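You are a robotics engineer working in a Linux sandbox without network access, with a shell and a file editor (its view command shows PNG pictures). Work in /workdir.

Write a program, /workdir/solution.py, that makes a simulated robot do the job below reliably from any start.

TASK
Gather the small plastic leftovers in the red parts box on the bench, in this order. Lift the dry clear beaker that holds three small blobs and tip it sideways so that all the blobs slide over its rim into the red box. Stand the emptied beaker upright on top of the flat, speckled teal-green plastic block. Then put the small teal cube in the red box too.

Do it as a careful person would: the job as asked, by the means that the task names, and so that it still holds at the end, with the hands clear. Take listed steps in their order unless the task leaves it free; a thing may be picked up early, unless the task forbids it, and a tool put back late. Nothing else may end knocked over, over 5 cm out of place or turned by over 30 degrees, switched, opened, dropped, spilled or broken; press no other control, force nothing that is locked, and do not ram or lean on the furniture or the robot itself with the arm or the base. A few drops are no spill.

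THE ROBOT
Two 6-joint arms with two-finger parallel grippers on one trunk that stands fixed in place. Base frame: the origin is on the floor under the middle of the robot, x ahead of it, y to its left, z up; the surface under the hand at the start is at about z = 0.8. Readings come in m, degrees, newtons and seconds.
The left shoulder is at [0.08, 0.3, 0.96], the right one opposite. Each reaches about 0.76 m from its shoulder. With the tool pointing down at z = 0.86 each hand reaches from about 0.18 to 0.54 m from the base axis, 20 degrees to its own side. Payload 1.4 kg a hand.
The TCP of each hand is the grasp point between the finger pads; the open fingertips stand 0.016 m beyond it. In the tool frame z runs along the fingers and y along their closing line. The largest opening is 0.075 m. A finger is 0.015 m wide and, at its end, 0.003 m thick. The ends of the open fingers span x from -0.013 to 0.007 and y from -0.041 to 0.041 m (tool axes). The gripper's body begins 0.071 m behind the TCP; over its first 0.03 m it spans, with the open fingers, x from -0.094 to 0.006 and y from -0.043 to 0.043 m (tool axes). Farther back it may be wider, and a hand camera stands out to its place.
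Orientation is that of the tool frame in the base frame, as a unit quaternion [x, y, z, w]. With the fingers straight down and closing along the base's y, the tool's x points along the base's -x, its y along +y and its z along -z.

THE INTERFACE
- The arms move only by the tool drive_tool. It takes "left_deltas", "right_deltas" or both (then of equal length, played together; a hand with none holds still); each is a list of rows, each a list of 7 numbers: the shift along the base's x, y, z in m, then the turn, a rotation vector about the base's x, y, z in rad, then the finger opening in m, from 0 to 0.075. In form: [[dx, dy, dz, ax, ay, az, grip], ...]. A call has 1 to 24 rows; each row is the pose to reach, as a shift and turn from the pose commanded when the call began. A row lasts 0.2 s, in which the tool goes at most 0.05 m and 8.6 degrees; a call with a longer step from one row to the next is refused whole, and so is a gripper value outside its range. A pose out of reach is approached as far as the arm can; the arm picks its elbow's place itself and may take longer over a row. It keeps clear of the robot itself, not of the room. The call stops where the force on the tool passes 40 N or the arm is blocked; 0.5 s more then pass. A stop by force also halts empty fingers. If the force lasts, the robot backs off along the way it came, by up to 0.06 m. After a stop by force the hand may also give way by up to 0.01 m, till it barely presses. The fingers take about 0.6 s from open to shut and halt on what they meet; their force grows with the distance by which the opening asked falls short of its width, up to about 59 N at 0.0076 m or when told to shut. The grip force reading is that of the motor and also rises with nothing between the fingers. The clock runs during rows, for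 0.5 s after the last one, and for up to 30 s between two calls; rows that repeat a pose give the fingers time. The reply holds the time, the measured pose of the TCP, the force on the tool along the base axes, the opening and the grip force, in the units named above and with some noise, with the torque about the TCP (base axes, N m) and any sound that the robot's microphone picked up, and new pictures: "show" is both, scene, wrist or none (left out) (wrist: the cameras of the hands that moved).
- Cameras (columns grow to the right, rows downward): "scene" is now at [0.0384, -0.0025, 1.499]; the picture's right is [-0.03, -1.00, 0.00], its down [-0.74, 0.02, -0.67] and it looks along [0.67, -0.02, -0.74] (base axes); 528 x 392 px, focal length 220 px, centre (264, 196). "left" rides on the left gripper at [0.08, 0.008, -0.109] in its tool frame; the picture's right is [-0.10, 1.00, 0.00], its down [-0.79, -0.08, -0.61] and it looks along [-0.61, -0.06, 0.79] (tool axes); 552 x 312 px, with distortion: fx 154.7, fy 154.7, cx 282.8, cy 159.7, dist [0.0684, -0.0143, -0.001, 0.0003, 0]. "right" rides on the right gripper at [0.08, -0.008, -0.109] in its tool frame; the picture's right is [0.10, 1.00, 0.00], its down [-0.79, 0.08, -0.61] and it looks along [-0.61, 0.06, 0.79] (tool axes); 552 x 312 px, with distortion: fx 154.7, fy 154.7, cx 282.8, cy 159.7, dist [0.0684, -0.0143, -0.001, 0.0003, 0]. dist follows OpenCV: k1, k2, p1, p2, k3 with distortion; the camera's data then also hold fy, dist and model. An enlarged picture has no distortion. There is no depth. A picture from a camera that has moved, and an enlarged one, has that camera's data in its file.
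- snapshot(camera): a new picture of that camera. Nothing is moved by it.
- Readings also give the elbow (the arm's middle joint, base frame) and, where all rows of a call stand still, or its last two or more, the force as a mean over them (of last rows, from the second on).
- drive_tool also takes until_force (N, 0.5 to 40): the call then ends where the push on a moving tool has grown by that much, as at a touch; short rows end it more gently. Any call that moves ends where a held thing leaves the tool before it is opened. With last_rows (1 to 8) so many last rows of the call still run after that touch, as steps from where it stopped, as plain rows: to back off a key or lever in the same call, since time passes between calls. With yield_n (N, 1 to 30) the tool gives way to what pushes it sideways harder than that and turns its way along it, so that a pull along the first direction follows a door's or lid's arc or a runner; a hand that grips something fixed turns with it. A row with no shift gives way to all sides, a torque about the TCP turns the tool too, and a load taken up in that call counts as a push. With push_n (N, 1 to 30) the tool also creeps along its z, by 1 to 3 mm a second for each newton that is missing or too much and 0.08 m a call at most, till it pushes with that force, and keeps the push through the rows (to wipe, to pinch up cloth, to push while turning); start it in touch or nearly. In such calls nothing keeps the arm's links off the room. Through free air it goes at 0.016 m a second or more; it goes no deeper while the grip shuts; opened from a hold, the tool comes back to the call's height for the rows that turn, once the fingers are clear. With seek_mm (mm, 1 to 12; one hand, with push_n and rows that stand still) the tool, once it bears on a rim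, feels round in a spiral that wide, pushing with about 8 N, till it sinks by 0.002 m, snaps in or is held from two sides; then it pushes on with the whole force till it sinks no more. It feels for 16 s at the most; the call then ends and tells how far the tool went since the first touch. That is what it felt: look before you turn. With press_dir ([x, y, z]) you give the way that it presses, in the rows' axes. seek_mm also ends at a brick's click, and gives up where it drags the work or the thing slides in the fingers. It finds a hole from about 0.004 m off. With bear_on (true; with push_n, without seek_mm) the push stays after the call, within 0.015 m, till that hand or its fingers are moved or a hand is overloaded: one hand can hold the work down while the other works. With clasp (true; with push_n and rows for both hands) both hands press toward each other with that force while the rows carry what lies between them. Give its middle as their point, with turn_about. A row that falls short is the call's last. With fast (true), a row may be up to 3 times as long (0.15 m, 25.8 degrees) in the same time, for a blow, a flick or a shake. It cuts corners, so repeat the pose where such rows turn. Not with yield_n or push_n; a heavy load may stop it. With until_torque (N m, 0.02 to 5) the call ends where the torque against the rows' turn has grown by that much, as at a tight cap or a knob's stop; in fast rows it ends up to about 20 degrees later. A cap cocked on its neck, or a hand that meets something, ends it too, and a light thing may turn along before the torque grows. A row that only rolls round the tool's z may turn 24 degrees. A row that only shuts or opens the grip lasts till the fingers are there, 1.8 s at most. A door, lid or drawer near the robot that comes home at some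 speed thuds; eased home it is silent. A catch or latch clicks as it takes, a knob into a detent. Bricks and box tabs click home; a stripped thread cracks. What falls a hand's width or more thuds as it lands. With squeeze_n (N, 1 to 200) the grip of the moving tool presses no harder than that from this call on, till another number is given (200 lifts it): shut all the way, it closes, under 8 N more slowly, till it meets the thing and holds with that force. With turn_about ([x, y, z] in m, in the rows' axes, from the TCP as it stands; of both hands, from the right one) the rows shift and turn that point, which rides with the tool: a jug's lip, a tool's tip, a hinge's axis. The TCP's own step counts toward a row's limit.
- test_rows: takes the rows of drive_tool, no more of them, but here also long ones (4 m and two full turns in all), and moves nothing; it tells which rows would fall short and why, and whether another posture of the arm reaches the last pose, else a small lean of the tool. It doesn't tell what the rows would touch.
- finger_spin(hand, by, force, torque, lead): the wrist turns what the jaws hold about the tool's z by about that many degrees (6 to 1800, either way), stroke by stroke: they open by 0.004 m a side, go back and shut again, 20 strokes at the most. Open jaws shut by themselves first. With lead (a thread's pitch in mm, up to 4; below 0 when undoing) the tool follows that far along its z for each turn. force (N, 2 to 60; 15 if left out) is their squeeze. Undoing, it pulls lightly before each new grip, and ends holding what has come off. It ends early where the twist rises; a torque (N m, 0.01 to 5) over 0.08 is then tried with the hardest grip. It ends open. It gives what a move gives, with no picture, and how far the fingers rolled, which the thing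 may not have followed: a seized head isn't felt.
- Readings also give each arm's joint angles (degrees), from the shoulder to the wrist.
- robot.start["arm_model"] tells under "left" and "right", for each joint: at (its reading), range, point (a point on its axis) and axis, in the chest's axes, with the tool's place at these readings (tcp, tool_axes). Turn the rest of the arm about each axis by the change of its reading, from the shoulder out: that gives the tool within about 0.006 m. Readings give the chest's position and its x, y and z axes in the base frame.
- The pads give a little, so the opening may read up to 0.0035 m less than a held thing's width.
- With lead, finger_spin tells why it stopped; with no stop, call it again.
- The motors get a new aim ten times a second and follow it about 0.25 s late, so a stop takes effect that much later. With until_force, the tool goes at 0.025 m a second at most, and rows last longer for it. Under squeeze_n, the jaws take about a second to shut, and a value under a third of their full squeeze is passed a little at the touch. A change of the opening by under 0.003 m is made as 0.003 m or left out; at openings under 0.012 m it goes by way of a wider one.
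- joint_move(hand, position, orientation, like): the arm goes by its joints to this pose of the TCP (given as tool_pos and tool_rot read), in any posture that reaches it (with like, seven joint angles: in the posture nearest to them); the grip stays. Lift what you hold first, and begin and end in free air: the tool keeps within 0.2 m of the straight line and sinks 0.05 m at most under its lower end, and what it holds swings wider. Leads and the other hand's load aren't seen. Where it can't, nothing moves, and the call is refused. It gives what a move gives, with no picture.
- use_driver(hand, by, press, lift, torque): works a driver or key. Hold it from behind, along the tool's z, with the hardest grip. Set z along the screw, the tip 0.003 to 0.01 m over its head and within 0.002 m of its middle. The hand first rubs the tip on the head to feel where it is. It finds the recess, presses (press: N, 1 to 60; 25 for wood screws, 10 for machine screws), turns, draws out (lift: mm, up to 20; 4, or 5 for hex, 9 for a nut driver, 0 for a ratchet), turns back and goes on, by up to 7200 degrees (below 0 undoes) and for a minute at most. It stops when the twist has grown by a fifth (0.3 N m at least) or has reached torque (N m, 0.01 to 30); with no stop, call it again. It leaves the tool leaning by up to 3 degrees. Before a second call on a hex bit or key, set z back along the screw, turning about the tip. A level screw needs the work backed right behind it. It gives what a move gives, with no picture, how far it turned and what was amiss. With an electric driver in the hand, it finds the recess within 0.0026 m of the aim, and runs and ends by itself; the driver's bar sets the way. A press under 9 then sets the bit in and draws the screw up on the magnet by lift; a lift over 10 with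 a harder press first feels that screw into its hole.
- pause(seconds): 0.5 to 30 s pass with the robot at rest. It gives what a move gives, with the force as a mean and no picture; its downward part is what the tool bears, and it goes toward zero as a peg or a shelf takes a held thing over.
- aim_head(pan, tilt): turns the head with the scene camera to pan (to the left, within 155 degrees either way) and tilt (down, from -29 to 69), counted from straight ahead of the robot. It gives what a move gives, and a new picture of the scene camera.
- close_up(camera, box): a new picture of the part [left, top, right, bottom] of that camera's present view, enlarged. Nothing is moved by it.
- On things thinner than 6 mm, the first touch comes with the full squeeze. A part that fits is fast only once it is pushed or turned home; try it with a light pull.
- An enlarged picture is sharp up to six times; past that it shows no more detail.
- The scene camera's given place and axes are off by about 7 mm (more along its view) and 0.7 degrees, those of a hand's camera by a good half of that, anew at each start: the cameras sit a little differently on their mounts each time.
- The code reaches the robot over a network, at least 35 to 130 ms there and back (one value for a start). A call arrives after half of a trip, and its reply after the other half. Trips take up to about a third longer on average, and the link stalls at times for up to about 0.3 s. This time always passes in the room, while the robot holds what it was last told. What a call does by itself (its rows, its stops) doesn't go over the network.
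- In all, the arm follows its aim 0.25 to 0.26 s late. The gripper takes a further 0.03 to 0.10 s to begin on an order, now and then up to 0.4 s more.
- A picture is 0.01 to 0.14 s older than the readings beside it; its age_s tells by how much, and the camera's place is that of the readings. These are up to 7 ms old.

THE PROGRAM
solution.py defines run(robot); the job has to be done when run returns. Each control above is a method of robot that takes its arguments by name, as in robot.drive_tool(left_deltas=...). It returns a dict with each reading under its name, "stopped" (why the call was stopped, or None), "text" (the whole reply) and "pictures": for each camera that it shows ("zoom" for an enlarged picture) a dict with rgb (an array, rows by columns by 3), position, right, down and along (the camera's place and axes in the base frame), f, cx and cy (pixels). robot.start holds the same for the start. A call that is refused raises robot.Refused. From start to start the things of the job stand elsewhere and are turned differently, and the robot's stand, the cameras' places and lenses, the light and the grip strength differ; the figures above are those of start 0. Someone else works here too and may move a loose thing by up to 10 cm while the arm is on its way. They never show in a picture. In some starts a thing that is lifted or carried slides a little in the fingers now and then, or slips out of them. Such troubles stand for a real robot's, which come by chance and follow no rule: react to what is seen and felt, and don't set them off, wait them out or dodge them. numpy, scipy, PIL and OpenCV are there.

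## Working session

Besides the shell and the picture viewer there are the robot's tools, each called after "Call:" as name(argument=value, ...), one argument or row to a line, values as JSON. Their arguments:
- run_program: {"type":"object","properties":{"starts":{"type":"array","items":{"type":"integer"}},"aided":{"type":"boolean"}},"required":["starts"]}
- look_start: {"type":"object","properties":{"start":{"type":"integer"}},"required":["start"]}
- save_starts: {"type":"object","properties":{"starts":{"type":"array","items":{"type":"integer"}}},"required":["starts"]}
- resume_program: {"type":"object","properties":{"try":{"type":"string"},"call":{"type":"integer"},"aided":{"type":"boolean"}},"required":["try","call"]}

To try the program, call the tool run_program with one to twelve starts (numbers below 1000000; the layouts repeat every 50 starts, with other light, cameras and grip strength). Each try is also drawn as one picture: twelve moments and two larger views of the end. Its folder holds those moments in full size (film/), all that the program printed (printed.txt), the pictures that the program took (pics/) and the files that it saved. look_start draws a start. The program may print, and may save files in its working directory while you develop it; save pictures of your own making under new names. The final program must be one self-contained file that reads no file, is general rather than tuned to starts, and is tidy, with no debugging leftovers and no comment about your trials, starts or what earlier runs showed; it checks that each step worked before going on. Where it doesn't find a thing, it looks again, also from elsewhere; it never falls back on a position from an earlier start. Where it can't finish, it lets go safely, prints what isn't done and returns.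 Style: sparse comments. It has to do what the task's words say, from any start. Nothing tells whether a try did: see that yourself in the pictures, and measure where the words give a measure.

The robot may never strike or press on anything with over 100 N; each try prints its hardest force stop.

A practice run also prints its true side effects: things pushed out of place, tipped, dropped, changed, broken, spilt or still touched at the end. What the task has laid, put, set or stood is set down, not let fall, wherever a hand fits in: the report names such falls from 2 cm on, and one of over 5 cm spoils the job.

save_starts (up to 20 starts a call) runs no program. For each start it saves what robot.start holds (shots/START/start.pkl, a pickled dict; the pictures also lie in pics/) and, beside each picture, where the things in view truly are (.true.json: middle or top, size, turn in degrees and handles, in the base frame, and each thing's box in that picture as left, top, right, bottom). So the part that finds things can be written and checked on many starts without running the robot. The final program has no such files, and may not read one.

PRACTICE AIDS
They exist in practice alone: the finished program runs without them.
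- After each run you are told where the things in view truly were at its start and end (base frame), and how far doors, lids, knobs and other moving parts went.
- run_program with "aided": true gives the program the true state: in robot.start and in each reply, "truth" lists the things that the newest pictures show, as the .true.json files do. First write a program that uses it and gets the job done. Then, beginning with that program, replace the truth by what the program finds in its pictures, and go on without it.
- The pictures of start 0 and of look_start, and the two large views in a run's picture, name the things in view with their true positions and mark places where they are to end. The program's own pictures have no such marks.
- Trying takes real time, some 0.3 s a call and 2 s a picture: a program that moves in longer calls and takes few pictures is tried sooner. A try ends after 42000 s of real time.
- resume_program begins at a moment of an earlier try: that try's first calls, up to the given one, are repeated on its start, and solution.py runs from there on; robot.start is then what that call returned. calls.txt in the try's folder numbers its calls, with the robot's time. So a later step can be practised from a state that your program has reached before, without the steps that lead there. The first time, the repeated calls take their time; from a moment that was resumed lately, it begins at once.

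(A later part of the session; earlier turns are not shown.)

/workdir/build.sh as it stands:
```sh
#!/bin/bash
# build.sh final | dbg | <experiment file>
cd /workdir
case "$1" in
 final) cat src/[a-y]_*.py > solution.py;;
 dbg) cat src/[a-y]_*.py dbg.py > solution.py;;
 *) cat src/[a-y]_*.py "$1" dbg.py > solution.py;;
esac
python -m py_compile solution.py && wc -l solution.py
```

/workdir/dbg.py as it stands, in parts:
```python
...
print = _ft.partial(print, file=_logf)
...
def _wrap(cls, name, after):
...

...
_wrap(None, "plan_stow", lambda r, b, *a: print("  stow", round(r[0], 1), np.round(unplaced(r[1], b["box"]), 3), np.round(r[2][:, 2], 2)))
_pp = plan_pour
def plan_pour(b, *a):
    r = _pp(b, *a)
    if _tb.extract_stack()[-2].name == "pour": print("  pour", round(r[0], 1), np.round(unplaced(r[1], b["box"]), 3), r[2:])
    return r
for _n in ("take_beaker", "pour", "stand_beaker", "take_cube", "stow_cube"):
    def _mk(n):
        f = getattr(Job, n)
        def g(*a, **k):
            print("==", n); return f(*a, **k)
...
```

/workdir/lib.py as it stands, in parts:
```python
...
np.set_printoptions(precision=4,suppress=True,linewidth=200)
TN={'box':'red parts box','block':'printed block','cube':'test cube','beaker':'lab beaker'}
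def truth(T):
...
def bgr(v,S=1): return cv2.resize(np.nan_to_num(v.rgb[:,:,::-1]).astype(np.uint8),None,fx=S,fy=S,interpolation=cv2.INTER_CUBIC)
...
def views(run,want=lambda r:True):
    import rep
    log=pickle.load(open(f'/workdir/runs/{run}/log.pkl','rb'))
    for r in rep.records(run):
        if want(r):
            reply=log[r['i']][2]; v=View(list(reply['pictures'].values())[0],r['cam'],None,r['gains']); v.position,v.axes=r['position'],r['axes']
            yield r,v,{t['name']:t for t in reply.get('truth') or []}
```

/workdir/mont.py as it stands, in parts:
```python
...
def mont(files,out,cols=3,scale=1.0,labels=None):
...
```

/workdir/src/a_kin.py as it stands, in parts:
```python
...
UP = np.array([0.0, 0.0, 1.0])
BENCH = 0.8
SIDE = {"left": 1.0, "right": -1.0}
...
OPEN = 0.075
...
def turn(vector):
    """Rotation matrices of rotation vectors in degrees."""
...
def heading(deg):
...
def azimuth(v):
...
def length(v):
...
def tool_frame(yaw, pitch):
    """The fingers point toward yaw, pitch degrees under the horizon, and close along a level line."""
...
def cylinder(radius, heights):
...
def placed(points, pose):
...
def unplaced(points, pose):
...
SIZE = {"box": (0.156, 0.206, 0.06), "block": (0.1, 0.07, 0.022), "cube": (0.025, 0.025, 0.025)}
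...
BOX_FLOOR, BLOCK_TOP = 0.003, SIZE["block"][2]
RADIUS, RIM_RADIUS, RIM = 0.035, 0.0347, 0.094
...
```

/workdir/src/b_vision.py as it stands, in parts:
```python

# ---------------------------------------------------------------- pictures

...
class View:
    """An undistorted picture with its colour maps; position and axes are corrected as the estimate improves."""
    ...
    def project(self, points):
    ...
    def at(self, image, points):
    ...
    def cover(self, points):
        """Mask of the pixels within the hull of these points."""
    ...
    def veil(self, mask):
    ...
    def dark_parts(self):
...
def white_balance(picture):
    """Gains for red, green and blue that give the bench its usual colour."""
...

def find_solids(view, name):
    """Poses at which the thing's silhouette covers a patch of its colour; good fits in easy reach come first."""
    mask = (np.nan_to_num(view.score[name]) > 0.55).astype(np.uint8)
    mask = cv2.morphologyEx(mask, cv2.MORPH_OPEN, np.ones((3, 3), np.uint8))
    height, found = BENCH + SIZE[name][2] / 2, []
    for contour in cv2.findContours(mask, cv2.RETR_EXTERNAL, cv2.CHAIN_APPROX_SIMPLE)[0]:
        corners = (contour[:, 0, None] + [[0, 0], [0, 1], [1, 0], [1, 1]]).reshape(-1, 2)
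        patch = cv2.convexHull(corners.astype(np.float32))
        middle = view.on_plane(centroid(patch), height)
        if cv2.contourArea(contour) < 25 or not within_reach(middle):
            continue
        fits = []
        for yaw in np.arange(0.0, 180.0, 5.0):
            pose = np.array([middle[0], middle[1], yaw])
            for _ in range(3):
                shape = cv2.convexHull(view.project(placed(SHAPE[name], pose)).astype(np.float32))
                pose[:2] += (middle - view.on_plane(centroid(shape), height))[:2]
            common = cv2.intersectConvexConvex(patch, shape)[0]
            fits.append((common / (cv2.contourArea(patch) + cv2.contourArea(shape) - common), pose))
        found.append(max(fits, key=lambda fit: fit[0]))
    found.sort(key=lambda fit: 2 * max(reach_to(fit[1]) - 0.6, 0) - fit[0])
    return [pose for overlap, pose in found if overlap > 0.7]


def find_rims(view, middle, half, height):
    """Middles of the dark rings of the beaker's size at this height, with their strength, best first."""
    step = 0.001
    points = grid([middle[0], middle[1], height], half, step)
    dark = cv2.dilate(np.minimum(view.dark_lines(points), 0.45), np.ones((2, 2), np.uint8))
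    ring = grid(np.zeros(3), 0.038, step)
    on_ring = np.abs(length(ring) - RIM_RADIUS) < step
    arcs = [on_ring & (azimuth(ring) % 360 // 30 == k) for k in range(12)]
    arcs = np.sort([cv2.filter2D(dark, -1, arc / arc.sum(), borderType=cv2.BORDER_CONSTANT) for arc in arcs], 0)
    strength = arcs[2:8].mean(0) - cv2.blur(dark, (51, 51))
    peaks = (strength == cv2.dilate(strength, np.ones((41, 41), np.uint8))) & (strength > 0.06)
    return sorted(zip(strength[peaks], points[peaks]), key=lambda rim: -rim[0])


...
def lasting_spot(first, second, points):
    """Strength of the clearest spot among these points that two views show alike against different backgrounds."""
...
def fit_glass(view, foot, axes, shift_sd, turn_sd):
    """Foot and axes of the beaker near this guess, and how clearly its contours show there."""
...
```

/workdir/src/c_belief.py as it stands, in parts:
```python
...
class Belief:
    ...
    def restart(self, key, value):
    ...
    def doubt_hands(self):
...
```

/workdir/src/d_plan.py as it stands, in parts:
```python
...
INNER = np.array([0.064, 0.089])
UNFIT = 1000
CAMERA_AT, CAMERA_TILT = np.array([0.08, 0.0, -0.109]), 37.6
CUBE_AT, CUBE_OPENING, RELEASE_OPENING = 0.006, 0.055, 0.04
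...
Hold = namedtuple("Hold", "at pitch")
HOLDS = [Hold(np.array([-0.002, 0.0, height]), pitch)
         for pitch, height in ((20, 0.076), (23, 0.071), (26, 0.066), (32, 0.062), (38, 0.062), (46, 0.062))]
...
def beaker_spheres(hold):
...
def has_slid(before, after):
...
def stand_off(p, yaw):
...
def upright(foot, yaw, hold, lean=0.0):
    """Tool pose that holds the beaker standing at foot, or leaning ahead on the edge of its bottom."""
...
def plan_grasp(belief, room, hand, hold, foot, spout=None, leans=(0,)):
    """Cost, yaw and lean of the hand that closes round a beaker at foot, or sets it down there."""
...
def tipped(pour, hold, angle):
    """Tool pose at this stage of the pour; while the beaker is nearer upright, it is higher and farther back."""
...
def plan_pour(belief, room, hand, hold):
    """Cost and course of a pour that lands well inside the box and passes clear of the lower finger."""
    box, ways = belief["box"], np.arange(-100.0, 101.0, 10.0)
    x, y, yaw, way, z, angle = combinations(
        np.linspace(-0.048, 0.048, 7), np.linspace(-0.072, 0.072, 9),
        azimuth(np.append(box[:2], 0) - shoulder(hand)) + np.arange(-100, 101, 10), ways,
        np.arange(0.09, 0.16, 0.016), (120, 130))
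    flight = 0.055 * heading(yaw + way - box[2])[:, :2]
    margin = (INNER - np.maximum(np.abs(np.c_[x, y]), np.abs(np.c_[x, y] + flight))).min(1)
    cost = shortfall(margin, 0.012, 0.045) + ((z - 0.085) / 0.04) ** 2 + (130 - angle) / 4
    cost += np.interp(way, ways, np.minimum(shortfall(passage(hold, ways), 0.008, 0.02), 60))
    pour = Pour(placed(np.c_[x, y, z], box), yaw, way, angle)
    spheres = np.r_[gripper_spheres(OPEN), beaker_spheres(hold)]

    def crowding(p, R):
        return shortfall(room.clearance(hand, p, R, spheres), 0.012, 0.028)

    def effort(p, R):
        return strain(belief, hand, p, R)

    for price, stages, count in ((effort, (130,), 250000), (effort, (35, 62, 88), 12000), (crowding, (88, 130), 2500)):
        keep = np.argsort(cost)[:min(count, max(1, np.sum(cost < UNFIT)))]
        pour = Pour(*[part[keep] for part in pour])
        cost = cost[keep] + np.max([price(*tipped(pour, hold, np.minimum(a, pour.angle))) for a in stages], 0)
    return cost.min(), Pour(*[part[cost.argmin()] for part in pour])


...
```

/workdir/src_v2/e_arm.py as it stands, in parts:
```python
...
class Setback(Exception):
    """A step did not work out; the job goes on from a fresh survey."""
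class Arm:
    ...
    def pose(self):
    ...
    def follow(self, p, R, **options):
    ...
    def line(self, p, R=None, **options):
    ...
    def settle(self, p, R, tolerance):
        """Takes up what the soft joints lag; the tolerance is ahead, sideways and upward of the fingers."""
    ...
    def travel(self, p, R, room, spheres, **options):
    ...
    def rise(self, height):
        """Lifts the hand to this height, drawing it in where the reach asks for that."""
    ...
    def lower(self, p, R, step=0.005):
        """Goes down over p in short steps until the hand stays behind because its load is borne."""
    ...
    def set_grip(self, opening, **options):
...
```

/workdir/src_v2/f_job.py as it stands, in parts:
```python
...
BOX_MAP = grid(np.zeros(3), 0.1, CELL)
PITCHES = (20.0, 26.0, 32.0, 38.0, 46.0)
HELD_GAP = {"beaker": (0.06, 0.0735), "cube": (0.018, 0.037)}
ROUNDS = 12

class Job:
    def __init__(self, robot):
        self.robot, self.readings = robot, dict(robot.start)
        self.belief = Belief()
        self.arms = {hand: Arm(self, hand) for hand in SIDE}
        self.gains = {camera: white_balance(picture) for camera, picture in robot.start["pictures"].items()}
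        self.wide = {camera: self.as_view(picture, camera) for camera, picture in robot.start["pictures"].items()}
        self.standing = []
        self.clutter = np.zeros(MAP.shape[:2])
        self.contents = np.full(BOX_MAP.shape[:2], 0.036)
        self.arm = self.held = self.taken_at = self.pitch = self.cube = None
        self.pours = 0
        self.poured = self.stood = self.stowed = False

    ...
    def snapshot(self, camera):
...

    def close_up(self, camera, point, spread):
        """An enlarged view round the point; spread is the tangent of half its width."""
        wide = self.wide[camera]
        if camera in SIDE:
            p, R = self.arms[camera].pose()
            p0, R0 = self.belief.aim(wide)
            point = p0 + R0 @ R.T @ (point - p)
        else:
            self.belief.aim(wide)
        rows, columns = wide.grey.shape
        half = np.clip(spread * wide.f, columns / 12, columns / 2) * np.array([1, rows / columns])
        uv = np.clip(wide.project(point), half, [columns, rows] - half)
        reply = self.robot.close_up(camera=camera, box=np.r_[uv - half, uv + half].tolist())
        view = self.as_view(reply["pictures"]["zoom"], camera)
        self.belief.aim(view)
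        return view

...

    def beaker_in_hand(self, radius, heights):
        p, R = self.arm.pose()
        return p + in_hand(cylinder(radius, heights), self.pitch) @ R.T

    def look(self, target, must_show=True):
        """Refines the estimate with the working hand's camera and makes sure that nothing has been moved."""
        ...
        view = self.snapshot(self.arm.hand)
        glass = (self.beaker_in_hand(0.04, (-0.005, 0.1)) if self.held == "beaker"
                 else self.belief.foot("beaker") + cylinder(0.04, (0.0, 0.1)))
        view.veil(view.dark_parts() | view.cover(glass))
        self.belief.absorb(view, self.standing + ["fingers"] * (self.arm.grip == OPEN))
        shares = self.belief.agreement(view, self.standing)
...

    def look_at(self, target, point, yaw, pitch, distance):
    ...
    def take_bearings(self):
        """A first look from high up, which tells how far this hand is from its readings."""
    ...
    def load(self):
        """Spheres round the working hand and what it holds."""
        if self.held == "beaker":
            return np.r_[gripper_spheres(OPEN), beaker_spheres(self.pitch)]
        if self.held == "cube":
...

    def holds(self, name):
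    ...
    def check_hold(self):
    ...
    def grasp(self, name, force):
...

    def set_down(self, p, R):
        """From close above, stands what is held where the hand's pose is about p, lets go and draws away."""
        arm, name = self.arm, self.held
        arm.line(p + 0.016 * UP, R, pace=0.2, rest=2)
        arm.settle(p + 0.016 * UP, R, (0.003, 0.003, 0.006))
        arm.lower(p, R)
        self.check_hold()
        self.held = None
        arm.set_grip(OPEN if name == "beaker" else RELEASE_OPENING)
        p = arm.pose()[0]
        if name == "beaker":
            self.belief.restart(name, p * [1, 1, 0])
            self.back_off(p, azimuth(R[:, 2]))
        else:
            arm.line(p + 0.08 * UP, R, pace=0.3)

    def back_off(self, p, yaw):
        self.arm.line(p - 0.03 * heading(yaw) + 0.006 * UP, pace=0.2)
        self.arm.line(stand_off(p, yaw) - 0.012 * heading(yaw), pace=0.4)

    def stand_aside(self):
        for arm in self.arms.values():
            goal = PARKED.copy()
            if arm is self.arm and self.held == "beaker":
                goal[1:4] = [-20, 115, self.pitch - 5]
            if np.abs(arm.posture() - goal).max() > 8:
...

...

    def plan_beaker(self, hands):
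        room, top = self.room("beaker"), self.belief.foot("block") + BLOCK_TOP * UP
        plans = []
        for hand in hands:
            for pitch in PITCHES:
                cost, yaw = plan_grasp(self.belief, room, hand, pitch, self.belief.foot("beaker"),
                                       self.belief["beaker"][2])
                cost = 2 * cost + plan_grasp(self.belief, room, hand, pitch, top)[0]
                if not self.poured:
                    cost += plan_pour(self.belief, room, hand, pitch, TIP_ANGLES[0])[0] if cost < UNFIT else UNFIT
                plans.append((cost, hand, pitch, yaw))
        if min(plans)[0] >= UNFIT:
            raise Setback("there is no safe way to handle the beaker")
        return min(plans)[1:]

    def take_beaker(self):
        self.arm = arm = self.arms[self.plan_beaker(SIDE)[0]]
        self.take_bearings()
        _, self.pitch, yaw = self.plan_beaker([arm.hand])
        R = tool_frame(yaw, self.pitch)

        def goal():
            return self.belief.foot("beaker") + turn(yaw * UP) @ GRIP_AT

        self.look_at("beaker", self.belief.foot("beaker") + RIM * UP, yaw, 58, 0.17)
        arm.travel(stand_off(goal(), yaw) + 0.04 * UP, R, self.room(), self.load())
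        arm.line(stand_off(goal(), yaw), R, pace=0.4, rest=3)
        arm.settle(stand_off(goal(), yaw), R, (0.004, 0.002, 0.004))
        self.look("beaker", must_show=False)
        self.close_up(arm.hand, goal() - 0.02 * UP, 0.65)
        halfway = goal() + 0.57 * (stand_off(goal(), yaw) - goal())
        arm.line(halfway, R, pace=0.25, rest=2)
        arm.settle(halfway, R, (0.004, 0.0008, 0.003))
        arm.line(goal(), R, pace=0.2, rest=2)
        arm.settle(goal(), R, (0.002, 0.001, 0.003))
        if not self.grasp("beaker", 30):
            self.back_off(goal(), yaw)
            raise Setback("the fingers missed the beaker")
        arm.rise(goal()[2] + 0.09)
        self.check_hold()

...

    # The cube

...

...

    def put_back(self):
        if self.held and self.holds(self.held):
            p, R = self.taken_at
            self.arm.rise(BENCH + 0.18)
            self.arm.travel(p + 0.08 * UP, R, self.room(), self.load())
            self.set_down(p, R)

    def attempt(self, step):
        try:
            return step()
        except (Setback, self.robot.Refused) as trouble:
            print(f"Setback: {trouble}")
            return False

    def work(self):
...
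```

```bash
cd /workdir && cat > ed.py <<'E'
def sub(path, old, new, n=1):
    s=open(path).read(); assert s.count(old)>=1,(path,old[:60]); open(path,'w').write(s.replace(old,new) if n==0 else s.replace(old,new,n))
def between(path,a,b,new):
    s=open(path).read(); i=s.index(a); j=s.index(b,i) if b else len(s); open(path,'w').write(s[:i]+new+s[j:])
E
python - <<'E'
from ed import *
sub('src/d_plan.py','''    for price, stages, count in ((effort, (130,), 250000), (effort, (35, 62, 88), 12000), (crowding, (88, 130), 2500)):
''','''    for price, stages, count in ((effort, [130], len(cost)), (effort, [35, 62, 88], 20000), (crowding, [130], 6000),
                                 (crowding, [35, 62, 88], 1500)):
''')
J='src/f_job.py'
sub(J,'PITCHES = (20.0, 26.0, 32.0, 38.0, 46.0)\n','')
sub(J,'ROUNDS = 12','ROUNDS, POURS = 14, 3')
sub(J,'self.taken_at = self.pitch = self.cube','self.taken_at = self.hold = self.cube')
between(J,'    def beaker_in_hand','    def look(self','''    def held_beaker(self):
        """Foot and axes of the beaker in the hand."""
        p, R = self.arm.pose()
        axes = R @ tool_frame(0.0, self.hold.pitch).T
        return p - axes @ self.hold.at, axes

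    def measure_hold(self, view):
        """Follows the beaker's slides in the fingers."""
        foot, axes, clarity = fit_glass(view, *self.held_beaker(), (0.005, 0.001, 0.007), (0.7, 7))
        p, R = self.arm.pose()
        if clarity > 0.3:
            self.hold = Hold((p - foot) @ axes * [1, 0, 1], -np.degrees(np.arcsin(R[:, 2] @ axes[:, 2])))

''')
sub(J,'''        glass = (self.beaker_in_hand(0.04, (-0.005, 0.1)) if self.held == "beaker"
                 else self.belief.foot("beaker") + cylinder(0.04, (0.0, 0.1)))
        view.veil(view.dark_parts() | view.cover(glass))
''','''        foot, axes = self.belief.foot("beaker"), np.eye(3)
        if self.held == "beaker":
            self.measure_hold(view)
            foot, axes = self.held_beaker()
        view.veil(view.dark_parts() | view.cover(foot + cylinder(0.04, (-0.003, 0.1)) @ axes.T))
''')
sub(J,'beaker_spheres(self.pitch)','beaker_spheres(self.hold)')
between(J,'    def set_down','    def back_off','''    def set_down(self, p, R):
        """From close above, stands what is held where the hand's pose is about p, lets go and draws away."""
        arm, name = self.arm, self.held
        arm.line(p + 0.016 * UP, R, pace=0.2, rest=2)
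        arm.settle(p + 0.016 * UP, R, (0.003, 0.003, 0.006))
        meant = self.held_beaker()[0] if name == "beaker" else None
        arm.lower(p, R)
        self.check_hold()
        if name == "beaker":
            self.measure_hold(self.snapshot(arm.hand))
            foot, axes = self.held_beaker()
            if length((foot - meant)[:2]) > 0.012 or axes[2, 2] < np.cos(np.radians(15)):
                raise Setback("the beaker has slid on the way down")
            self.belief.restart(name, foot * [1, 1, 0])
        self.held = None
        arm.set_grip(OPEN if name == "beaker" else RELEASE_OPENING)
        if name == "beaker":
            self.back_off(arm.pose()[0], azimuth(R[:, 2]))
        else:
            arm.line(arm.pose()[0] + 0.08 * UP, R, pace=0.3)

''')
sub(J,'self.pitch - 5]','self.hold.pitch - 5]')
between(J,'    def plan_beaker','    # The cube','''    def plan_beaker(self, hands):
        """The best hand, hold and yaw for the grasp, with the pour and the way to the block in mind."""
        room, top = self.room("beaker"), self.belief.foot("block") + BLOCK_TOP * UP
        foot, spout = self.belief.foot("beaker"), self.belief["beaker"][2]
        least, best = UNFIT, None
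        for hand in hands:
            for hold in HOLDS:
                cost, yaw, _ = plan_grasp(self.belief, room, hand, hold, foot, spout)
                cost = 2 * cost + plan_grasp(self.belief, room, hand, hold, top)[0] + 300 * hold.at[2]
                if cost < least and not self.poured:
                    cost += plan_pour(self.belief, room, hand, hold)[0]
                if cost < least:
                    least, best = cost, (hand, hold, yaw)
        if best is None:
            raise Setback("there is no safe way to handle the beaker")
        return best

    def line_up(self, yaw):
        """Makes sure that the beaker stands just ahead of the open fingers, and refines its place."""
        foot, axes = self.belief.foot("beaker"), turn(yaw * UP)
        self.look("beaker", must_show=False)
        view = self.close_up(self.arm.hand, foot + 0.045 * UP, 0.85)
        foot = self.belief.foot("beaker")
        seen, frame, clarity = fit_glass(view, foot, axes, (0.004, 0.003, 0.003), (1, 1.5))
        shift = seen - foot + 0.06 * (frame[:, 2] - UP)
        if clarity < 0.3 or np.any(np.abs(shift @ axes) > (0.012, 0.008, 0.012)):
            raise Setback("the beaker is not where it was")
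        self.belief.x[self.belief.index["beaker"][:2]] += 0.6 * shift[:2]

    def take_beaker(self):
        self.arm = arm = self.arms[self.plan_beaker(SIDE)[0]]
        self.take_bearings()
        _, self.hold, yaw = self.plan_beaker([arm.hand])
        R = tool_frame(yaw, self.hold.pitch)

        def goal(short=0.0):
            p = upright(self.belief.foot("beaker"), yaw, self.hold)[0]
            return p + short * (stand_off(p, yaw) - p)

        self.look_at("beaker", self.belief.foot("beaker") + RIM * UP, yaw, 58, 0.17)
        arm.travel(goal(1) + 0.04 * UP, R, self.room(), self.load())
        for short, pace, sideways in ((1, 0.4, 0.002), (0.57, 0.25, 0.0015)):
            arm.line(goal(short), R, pace=pace, rest=3)
            arm.settle(goal(short), R, (0.004, sideways, 0.004))
            self.line_up(yaw)
        arm.settle(goal(0.57), R, (0.005, 0.0008, 0.004))
        arm.line(goal(), R, pace=0.2, rest=2)
        arm.settle(goal(), R, (0.002, 0.001, 0.003))
        if not self.grasp("beaker", 30):
            self.back_off(goal(), yaw)
            raise Setback("the fingers missed the beaker")
        arm.rise(goal()[2] + 0.09)
        self.check_hold()
        self.measure_hold(self.snapshot(arm.hand))

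    def tip(self, pour, first, last, **options):
        self.arm.follow(*tipped(pour, self.hold, np.linspace(first, last, 40)[1:]), **options)

    def reach_box(self):
        """Brings the beaker half tipped over the box; plans anew if it has slid by then."""
        for _ in range(3):
            hold, room = self.hold, self.room()
            cost, pour = plan_pour(self.belief, room, self.arm.hand, hold)
            if cost > AWKWARD and has_slid(self.first_hold, hold):
                self.put_back()
                raise Setback("the beaker has to be taken anew")
            if cost >= UNFIT:
                raise Setback("there is no safe way to pour")
            self.arm.travel(*tipped(pour, hold, 35), room, self.load())
            self.tip(pour, 35, 58, pace=0.6, rest=3)
            lip = unplaced(pour.lip, self.belief["box"])
            self.look("box", must_show=False)
            if not has_slid(hold, self.hold):
                return pour._replace(lip=placed(lip, self.belief["box"]))
        raise Setback("the beaker keeps sliding")

    def pour(self):
        pour = self.reach_box()
        self.tip(pour, 58, 92, pace=0.5)
        self.arm.settle(*tipped(pour, self.hold, 92), (0.005, 0.005, 0.005))
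        self.pours += 1
        self.tip(pour, 92, pour.angle, pace=0.25, rest=6)
        views = []
        for first, last in ((pour.angle, 55), (55, 35)):
            self.tip(pour, first, last, pace=0.7, rest=2)
            foot, axes = self.held_beaker()
            views.append(self.close_up(self.arm.hand, foot + 0.01 * axes[:, 2], 0.65))
        self.check_hold()
        self.measure_hold(self.snapshot(self.arm.hand))
        foot, axes = self.held_beaker()
        arc = heading(pour.way + np.arange(-50, 51, 10))
        corner = np.concatenate([r * arc + z * UP for r in (0.012, 0.029) for z in (0.004, 0.011)])
        if lasting_spot(*views, foot + corner @ axes.T) > 0.33:
            if self.pours < POURS:
                raise Setback("a blob is still in the beaker")
            print("Not sure that the beaker is empty")
        self.poured = True

    def plan_stand(self, foot):
        cost, yaw, lean = plan_grasp(self.belief, self.room(), self.arm.hand, self.hold, foot, leans=range(-10, 11, 5))
        if cost >= UNFIT:
            raise Setback("there is no safe way to stand the beaker")
        return yaw, lean

    def stand_on(self, place, name):
        """Stands the beaker at place(), as a last look at the named thing tells it."""
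        for _ in range(3):
            hold = self.hold
            yaw, lean = self.plan_stand(place())
            p, R = upright(place(), yaw, hold, lean)
            self.arm.travel(p + 0.07 * UP, R, self.room(), self.load())
            self.arm.line(p + 0.04 * UP, R, pace=0.3, rest=3)
            self.look(name, must_show=False)
            if not has_slid(hold, self.hold):
                return self.set_down(*upright(place(), yaw, self.hold, lean))
        raise Setback("the beaker keeps sliding")

    def stand_beaker(self):
        def top():
            return self.belief.foot("block") + BLOCK_TOP * UP

        self.look_at("block", top(), self.plan_stand(top())[0], max(50, self.hold.pitch + 10), 0.22)
        self.stand_on(top, "block")

''')
sub(J,'''        if not self.grasp("beaker", 30):''','''        self.first_hold = self.hold
        if not self.grasp("beaker", 30):''')
sub(J,'self.taken_at = self.hold = self.cube','self.taken_at = self.hold = self.first_hold = self.cube')
between(J,'    def put_back','    def attempt','''    def put_back(self):
        if self.held and self.holds(self.held):
            self.arm.rise(BENCH + 0.18)
            if self.held == "beaker":
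                self.stand_on(lambda: self.belief.foot("beaker"), None)
            else:
                p, R = self.taken_at
                self.arm.travel(p + 0.08 * UP, R, self.room(), self.load())
                self.set_down(p, R)

''')
sub(J,'''            print(f"Setback: {trouble}")
''','''            print(f"Setback: {trouble}")
            self.belief.doubt_hands()
''')
sub('src/d_plan.py','UNFIT = 1000','AWKWARD, UNFIT = 60, 1000')
sub('src/d_plan.py','0.008, 0.02), 60))','0.008, 0.02), AWKWARD))')

D='dbg.py'
between(D,'_pp = plan_pour','for _n in','''_pp = plan_pour
def plan_pour(b, *a):
    r = _pp(b, *a)
    if _tb.extract_stack()[-2].name != "plan_beaker": print("  pour", round(r[0], 1), np.round(unplaced(r[1].lip, b["box"]), 3), np.round(r[1][1:]))
    return r
_wrap(None, "fit_glass", lambda r, v, foot, axes, *a: print("  glass", np.round((r[0] + .066 * r[1][:, 2] - foot - .066 * axes[:, 2]) @ axes * 1000, 1), "tilt", round(np.degrees(np.arccos(r[1][2, 2])), 1), "clarity", round(r[2], 2)))
_wrap(Job, "measure_hold", lambda r, j, v: print("  hold", np.round(j.hold.at * 1000, 1), round(j.hold.pitch, 1)))
_wrap(None, "lasting_spot", lambda r, *a: print("  spot", round(r, 2)))
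''')
E
cat > t20.py <<'E'
from lib import *
import rep
def fs(view,name,thr,close):
    src=open('src/b_vision.py').read(); a=src.index('def find_solids'); b=src.index('def find_rims'); s=src[a:b].replace('0.55',str(thr)).replace('[pose for overlap, pose in found if overlap > 0.7]','found')
    if close: s=s.replace("    height, found","    mask = cv2.morphologyEx(mask, cv2.MORPH_CLOSE, np.ones((5, 5), np.uint8))\n    height, found")
    ns=dict(globals()); exec(s,ns); return ns['find_solids'](view,name)
for run in sorted(os.listdir('runs'))[7:]:
    log=pickle.load(open(f'runs/{run}/log.pkl','rb')); g=white_balance(log[0][2]['pictures']['scene']); n0=0; seen=set()
    for i,(n,k,r) in enumerate(log):
        if n=='close_up' and k['camera']=='scene' and k['box'][2]-k['box'][0]>150:
            T={t['name']:t for t in r['truth']}
            if 'printed block' not in T: continue
            on='lab beaker' in T and abs(T['lab beaker']['centre'][2]-0.869)<0.003
            if on in seen: continue
            seen.add(on); v=View(r['pictures']['zoom'],'scene',None,g); out=[]
            for name in ('block','cube'):
              if TN[name] in T:
                for thr,close in ((.55,0),(.42,1),(.33,1)):
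                    F=fs(v,name,thr,close); c=np.array(T[TN[name]]['centre'][:2])
                    good=[o for o,p in F if length(p[:2]-c)<.03]; bad=[o for o,p in F if length(p[:2]-c)>=.03 and not (name=='cube' and 'red parts box' in T and length(p[:2]-T['red parts box']['centre'][:2])<.1)]
                    out.append(f"{max(good,default=0):.2f}/{max(bad,default=0):.2f}")
            print(run,i,'on' if on else '  ',*out)
E
export OMP_NUM_THREADS=1 OPENBLAS_NUM_THREADS=1; python t20.py
```

```text
Traceback (most recent call last):
  File "/workdir/t20.py", line 8, in <module>
    log=pickle.load(open(f'runs/{run}/log.pkl','rb')); g=white_balance(log[0][2]['pictures']['scene']); n0=0; seen=set()
                                                                       ~~~~~~^^^
KeyError: 2
```

```bash
cd /workdir && export OMP_NUM_THREADS=1 OPENBLAS_NUM_THREADS=1; sed -i "s/for run in sorted(os.listdir('runs'))\[7:\]:/for run in [r for r in sorted(os.listdir('runs')) if r>='010']:/" t20.py; python t20.py
```

```text
010_start0 5    0.93/0.17 0.94/0.18 0.95/0.18 0.85/0.85 0.89/0.83 0.90/0.81
010_start0 52 on 0.91/0.17 0.92/0.18 0.94/0.19 0.89/0.82 0.89/0.82 0.90/0.83
010_start10 5    0.92/0.11 0.96/0.12 0.97/0.12 0.91/0.15 0.93/0.14 0.94/0.14
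010_start18 5    0.94/0.22 0.96/0.22 0.97/0.24 0.83/0.15 0.87/0.15 0.90/0.15
010_start18 45 on 0.93/0.23 0.95/0.25 0.96/0.25 0.84/0.17 0.87/0.15 0.90/0.15
011_start1 5    0.96/0.12 0.97/0.13 0.97/0.13 0.84/0.15 0.88/0.15 0.89/0.15
011_start10 5    0.92/0.11 0.96/0.12 0.97/0.12 0.91/0.15 0.93/0.14 0.94/0.14
011_start10 82 on 0.74/0.11 0.79/0.12 0.82/0.12 0.92/0.22 0.93/0.26 0.94/0.34
011_start11 5    0.94/0.11 0.95/0.12 0.96/0.13 0.81/0.14 0.85/0.13 0.87/0.13
011_start11 83 on 0.66/0.12 0.68/0.12 0.71/0.12 0.81/0.64 0.85/0.67 0.86/0.70
011_start28 5    0.95/0.12 0.96/0.13 0.97/0.13 0.85/0.15 0.87/0.15 0.88/0.14
011_start3 5    0.96/0.21 0.98/0.23 0.98/0.23 0.92/0.15 0.93/0.14 0.94/0.14
011_start3 81 on 0.93/0.20 0.95/0.22 0.96/0.23 0.92/0.15 0.92/0.15 0.94/0.14
011_start5 5    0.94/0.17 0.95/0.17 0.96/0.17 0.87/0.15 0.89/0.14 0.92/0.14
011_start5 82 on 0.95/0.17 0.95/0.17 0.97/0.17 0.87/0.15 0.92/0.15 0.93/0.14
```

```bash
cd /workdir && export OMP_NUM_THREADS=1 OPENBLAS_NUM_THREADS=1; python pv.py 011_start11 2 1.5 83 5 && cp v/a.png v/b.png && python pv.py 011_start10 2 1.5 82 && python -c "
import cv2,numpy as np
a=cv2.imread('v/b.png');b=cv2.imread('v/a.png');b=np.pad(b,((0,0),(0,a.shape[1]-b.shape[1]),(0,0)));cv2.imwrite('v/a.png',np.r_[a,b])"
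```

```text
(no output)
```

View /workdir/v/a.png

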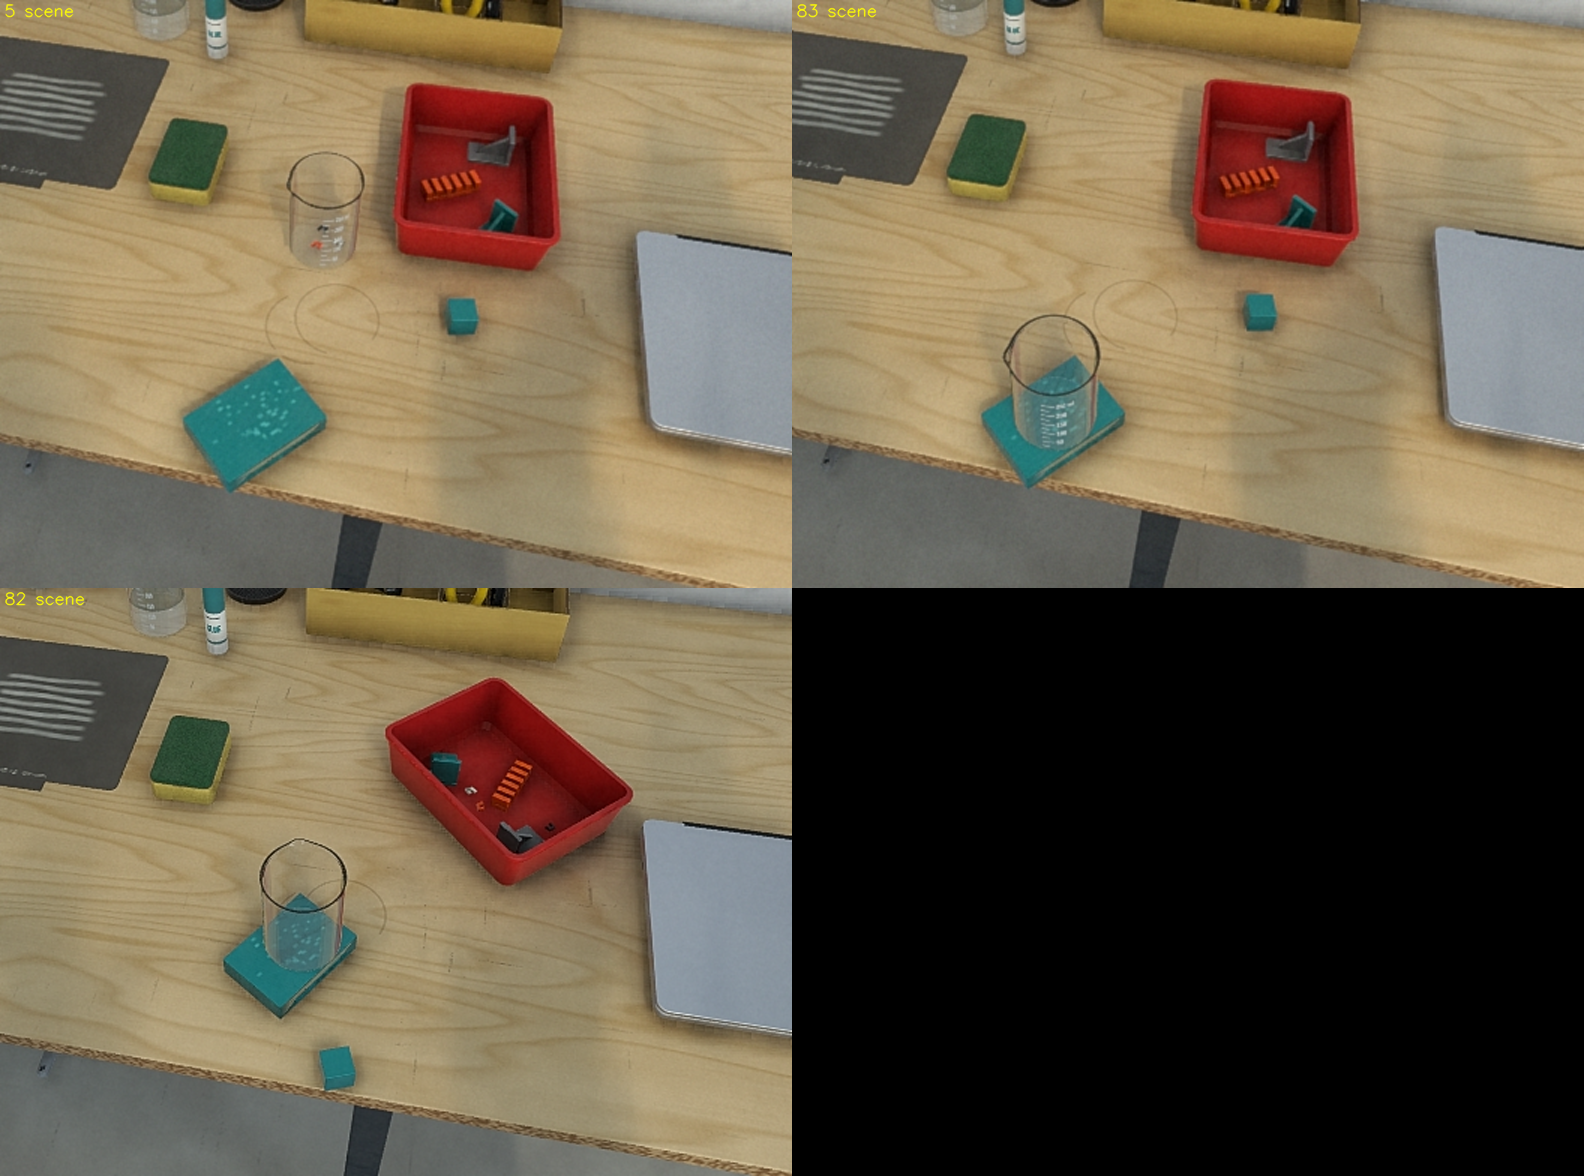

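```bash
cd /workdir && export OMP_NUM_THREADS=1 OPENBLAS_NUM_THREADS=1; python - <<'E'
from ed import *
sub('src/b_vision.py','''    mask = (np.nan_to_num(view.score[name]) > 0.55).astype(np.uint8)
''','''    mask = (np.nan_to_num(view.score[name]) > (0.55 if name == "box" else 0.42)).astype(np.uint8)
    if name == "block":  # a beaker on top cuts it into pieces
        mask = cv2.morphologyEx(mask, cv2.MORPH_CLOSE, np.ones((int(0.008 * view.f) + 3,) * 2, np.uint8))
''')
sub('t20.py',"((.55,0),(.42,1),(.33,1))","((.55,0),)")
E
python t20.py | grep " on"; ./build.sh dbg
```

```text
010_start0 52 on 0.92/0.18 0.89/0.82
010_start18 45 on 0.95/0.25 0.87/0.15
011_start10 82 on 0.83/0.12 0.93/0.26
011_start11 83 on 0.72/0.13 0.85/0.67
011_start3 81 on 0.95/0.22 0.92/0.18
011_start5 82 on 0.96/0.17 0.92/0.15
1486 solution.py
```

```bash
cd /workdir && export OMP_NUM_THREADS=1 OPENBLAS_NUM_THREADS=1; cat > t21.py <<'E'
from lib import *
ims=[]
for run,i in (('011_start11',83),('011_start10',82)):
    log=pickle.load(open(f'runs/{run}/log.pkl','rb')); g=white_balance(log[0][2]['pictures']['scene'])
    v=View(log[i][2]['pictures']['zoom'],'scene',None,g); print(v.f)
    T={t['name']:t for t in log[i][2]['truth']}; u=v.project(np.array(T['printed block']['centre'])).astype(int); c=lambda a:a[u[1]-70:u[1]+60,u[0]-65:u[0]+65]
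    m=(np.nan_to_num(v.score['block'])>.42).astype(np.uint8); m2=cv2.morphologyEx(m,cv2.MORPH_CLOSE,np.ones((int(.008*v.f)+3,)*2,np.uint8))
    ims+=[c(bgr(v))]+[cv2.cvtColor((c(a)*255).astype(np.uint8),cv2.COLOR_GRAY2BGR) for a in (v.score['block'],m,m2)]
mont(ims,'v/a.png',4,2.5,['']*8)
E
python t21.py
```

```text
586.6
586.8
```

View /workdir/v/a.png

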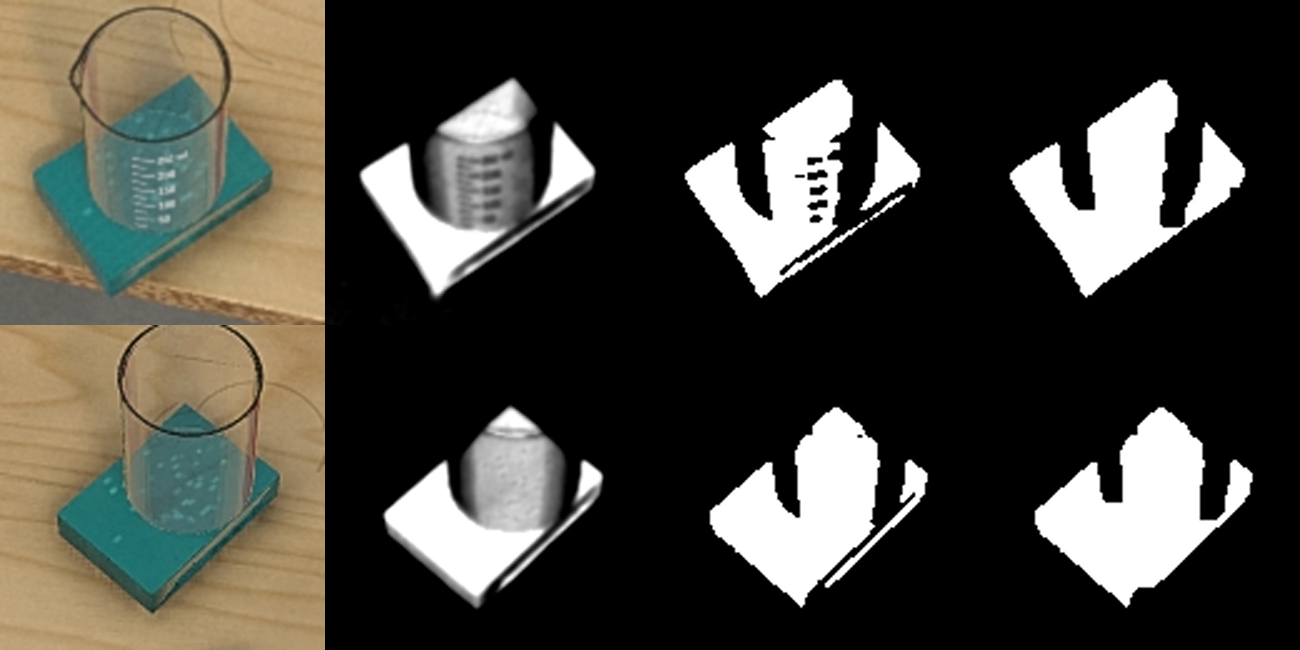

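```bash
cd /workdir && export OMP_NUM_THREADS=1 OPENBLAS_NUM_THREADS=1; python - <<'E'
from ed import *
between('src/b_vision.py','    if name == "block":  # a beaker','        corners = (contour','''    masks = [cv2.morphologyEx(mask, cv2.MORPH_OPEN, np.ones((3, 3), np.uint8))]
    if name == "block":  # a beaker on top cuts it into pieces
        masks.append(cv2.morphologyEx(masks[0], cv2.MORPH_CLOSE, np.ones((int(0.03 * view.f) | 1,) * 2, np.uint8)))
    height, found = BENCH + SIZE[name][2] / 2, []
    for contour in [c for m in masks for c in cv2.findContours(m, cv2.RETR_EXTERNAL, cv2.CHAIN_APPROX_SIMPLE)[0]]:
''')
E
python t20.py | grep " on"; ./build.sh dbg
```

```text
010_start0 52 on 0.92/0.18 0.89/0.82
010_start18 45 on 0.95/0.25 0.87/0.15
011_start10 82 on 0.96/0.12 0.93/0.26
011_start11 83 on 0.94/0.12 0.85/0.67
011_start3 81 on 0.95/0.22 0.92/0.18
011_start5 82 on 0.95/0.17 0.92/0.15
1486 solution.py
```

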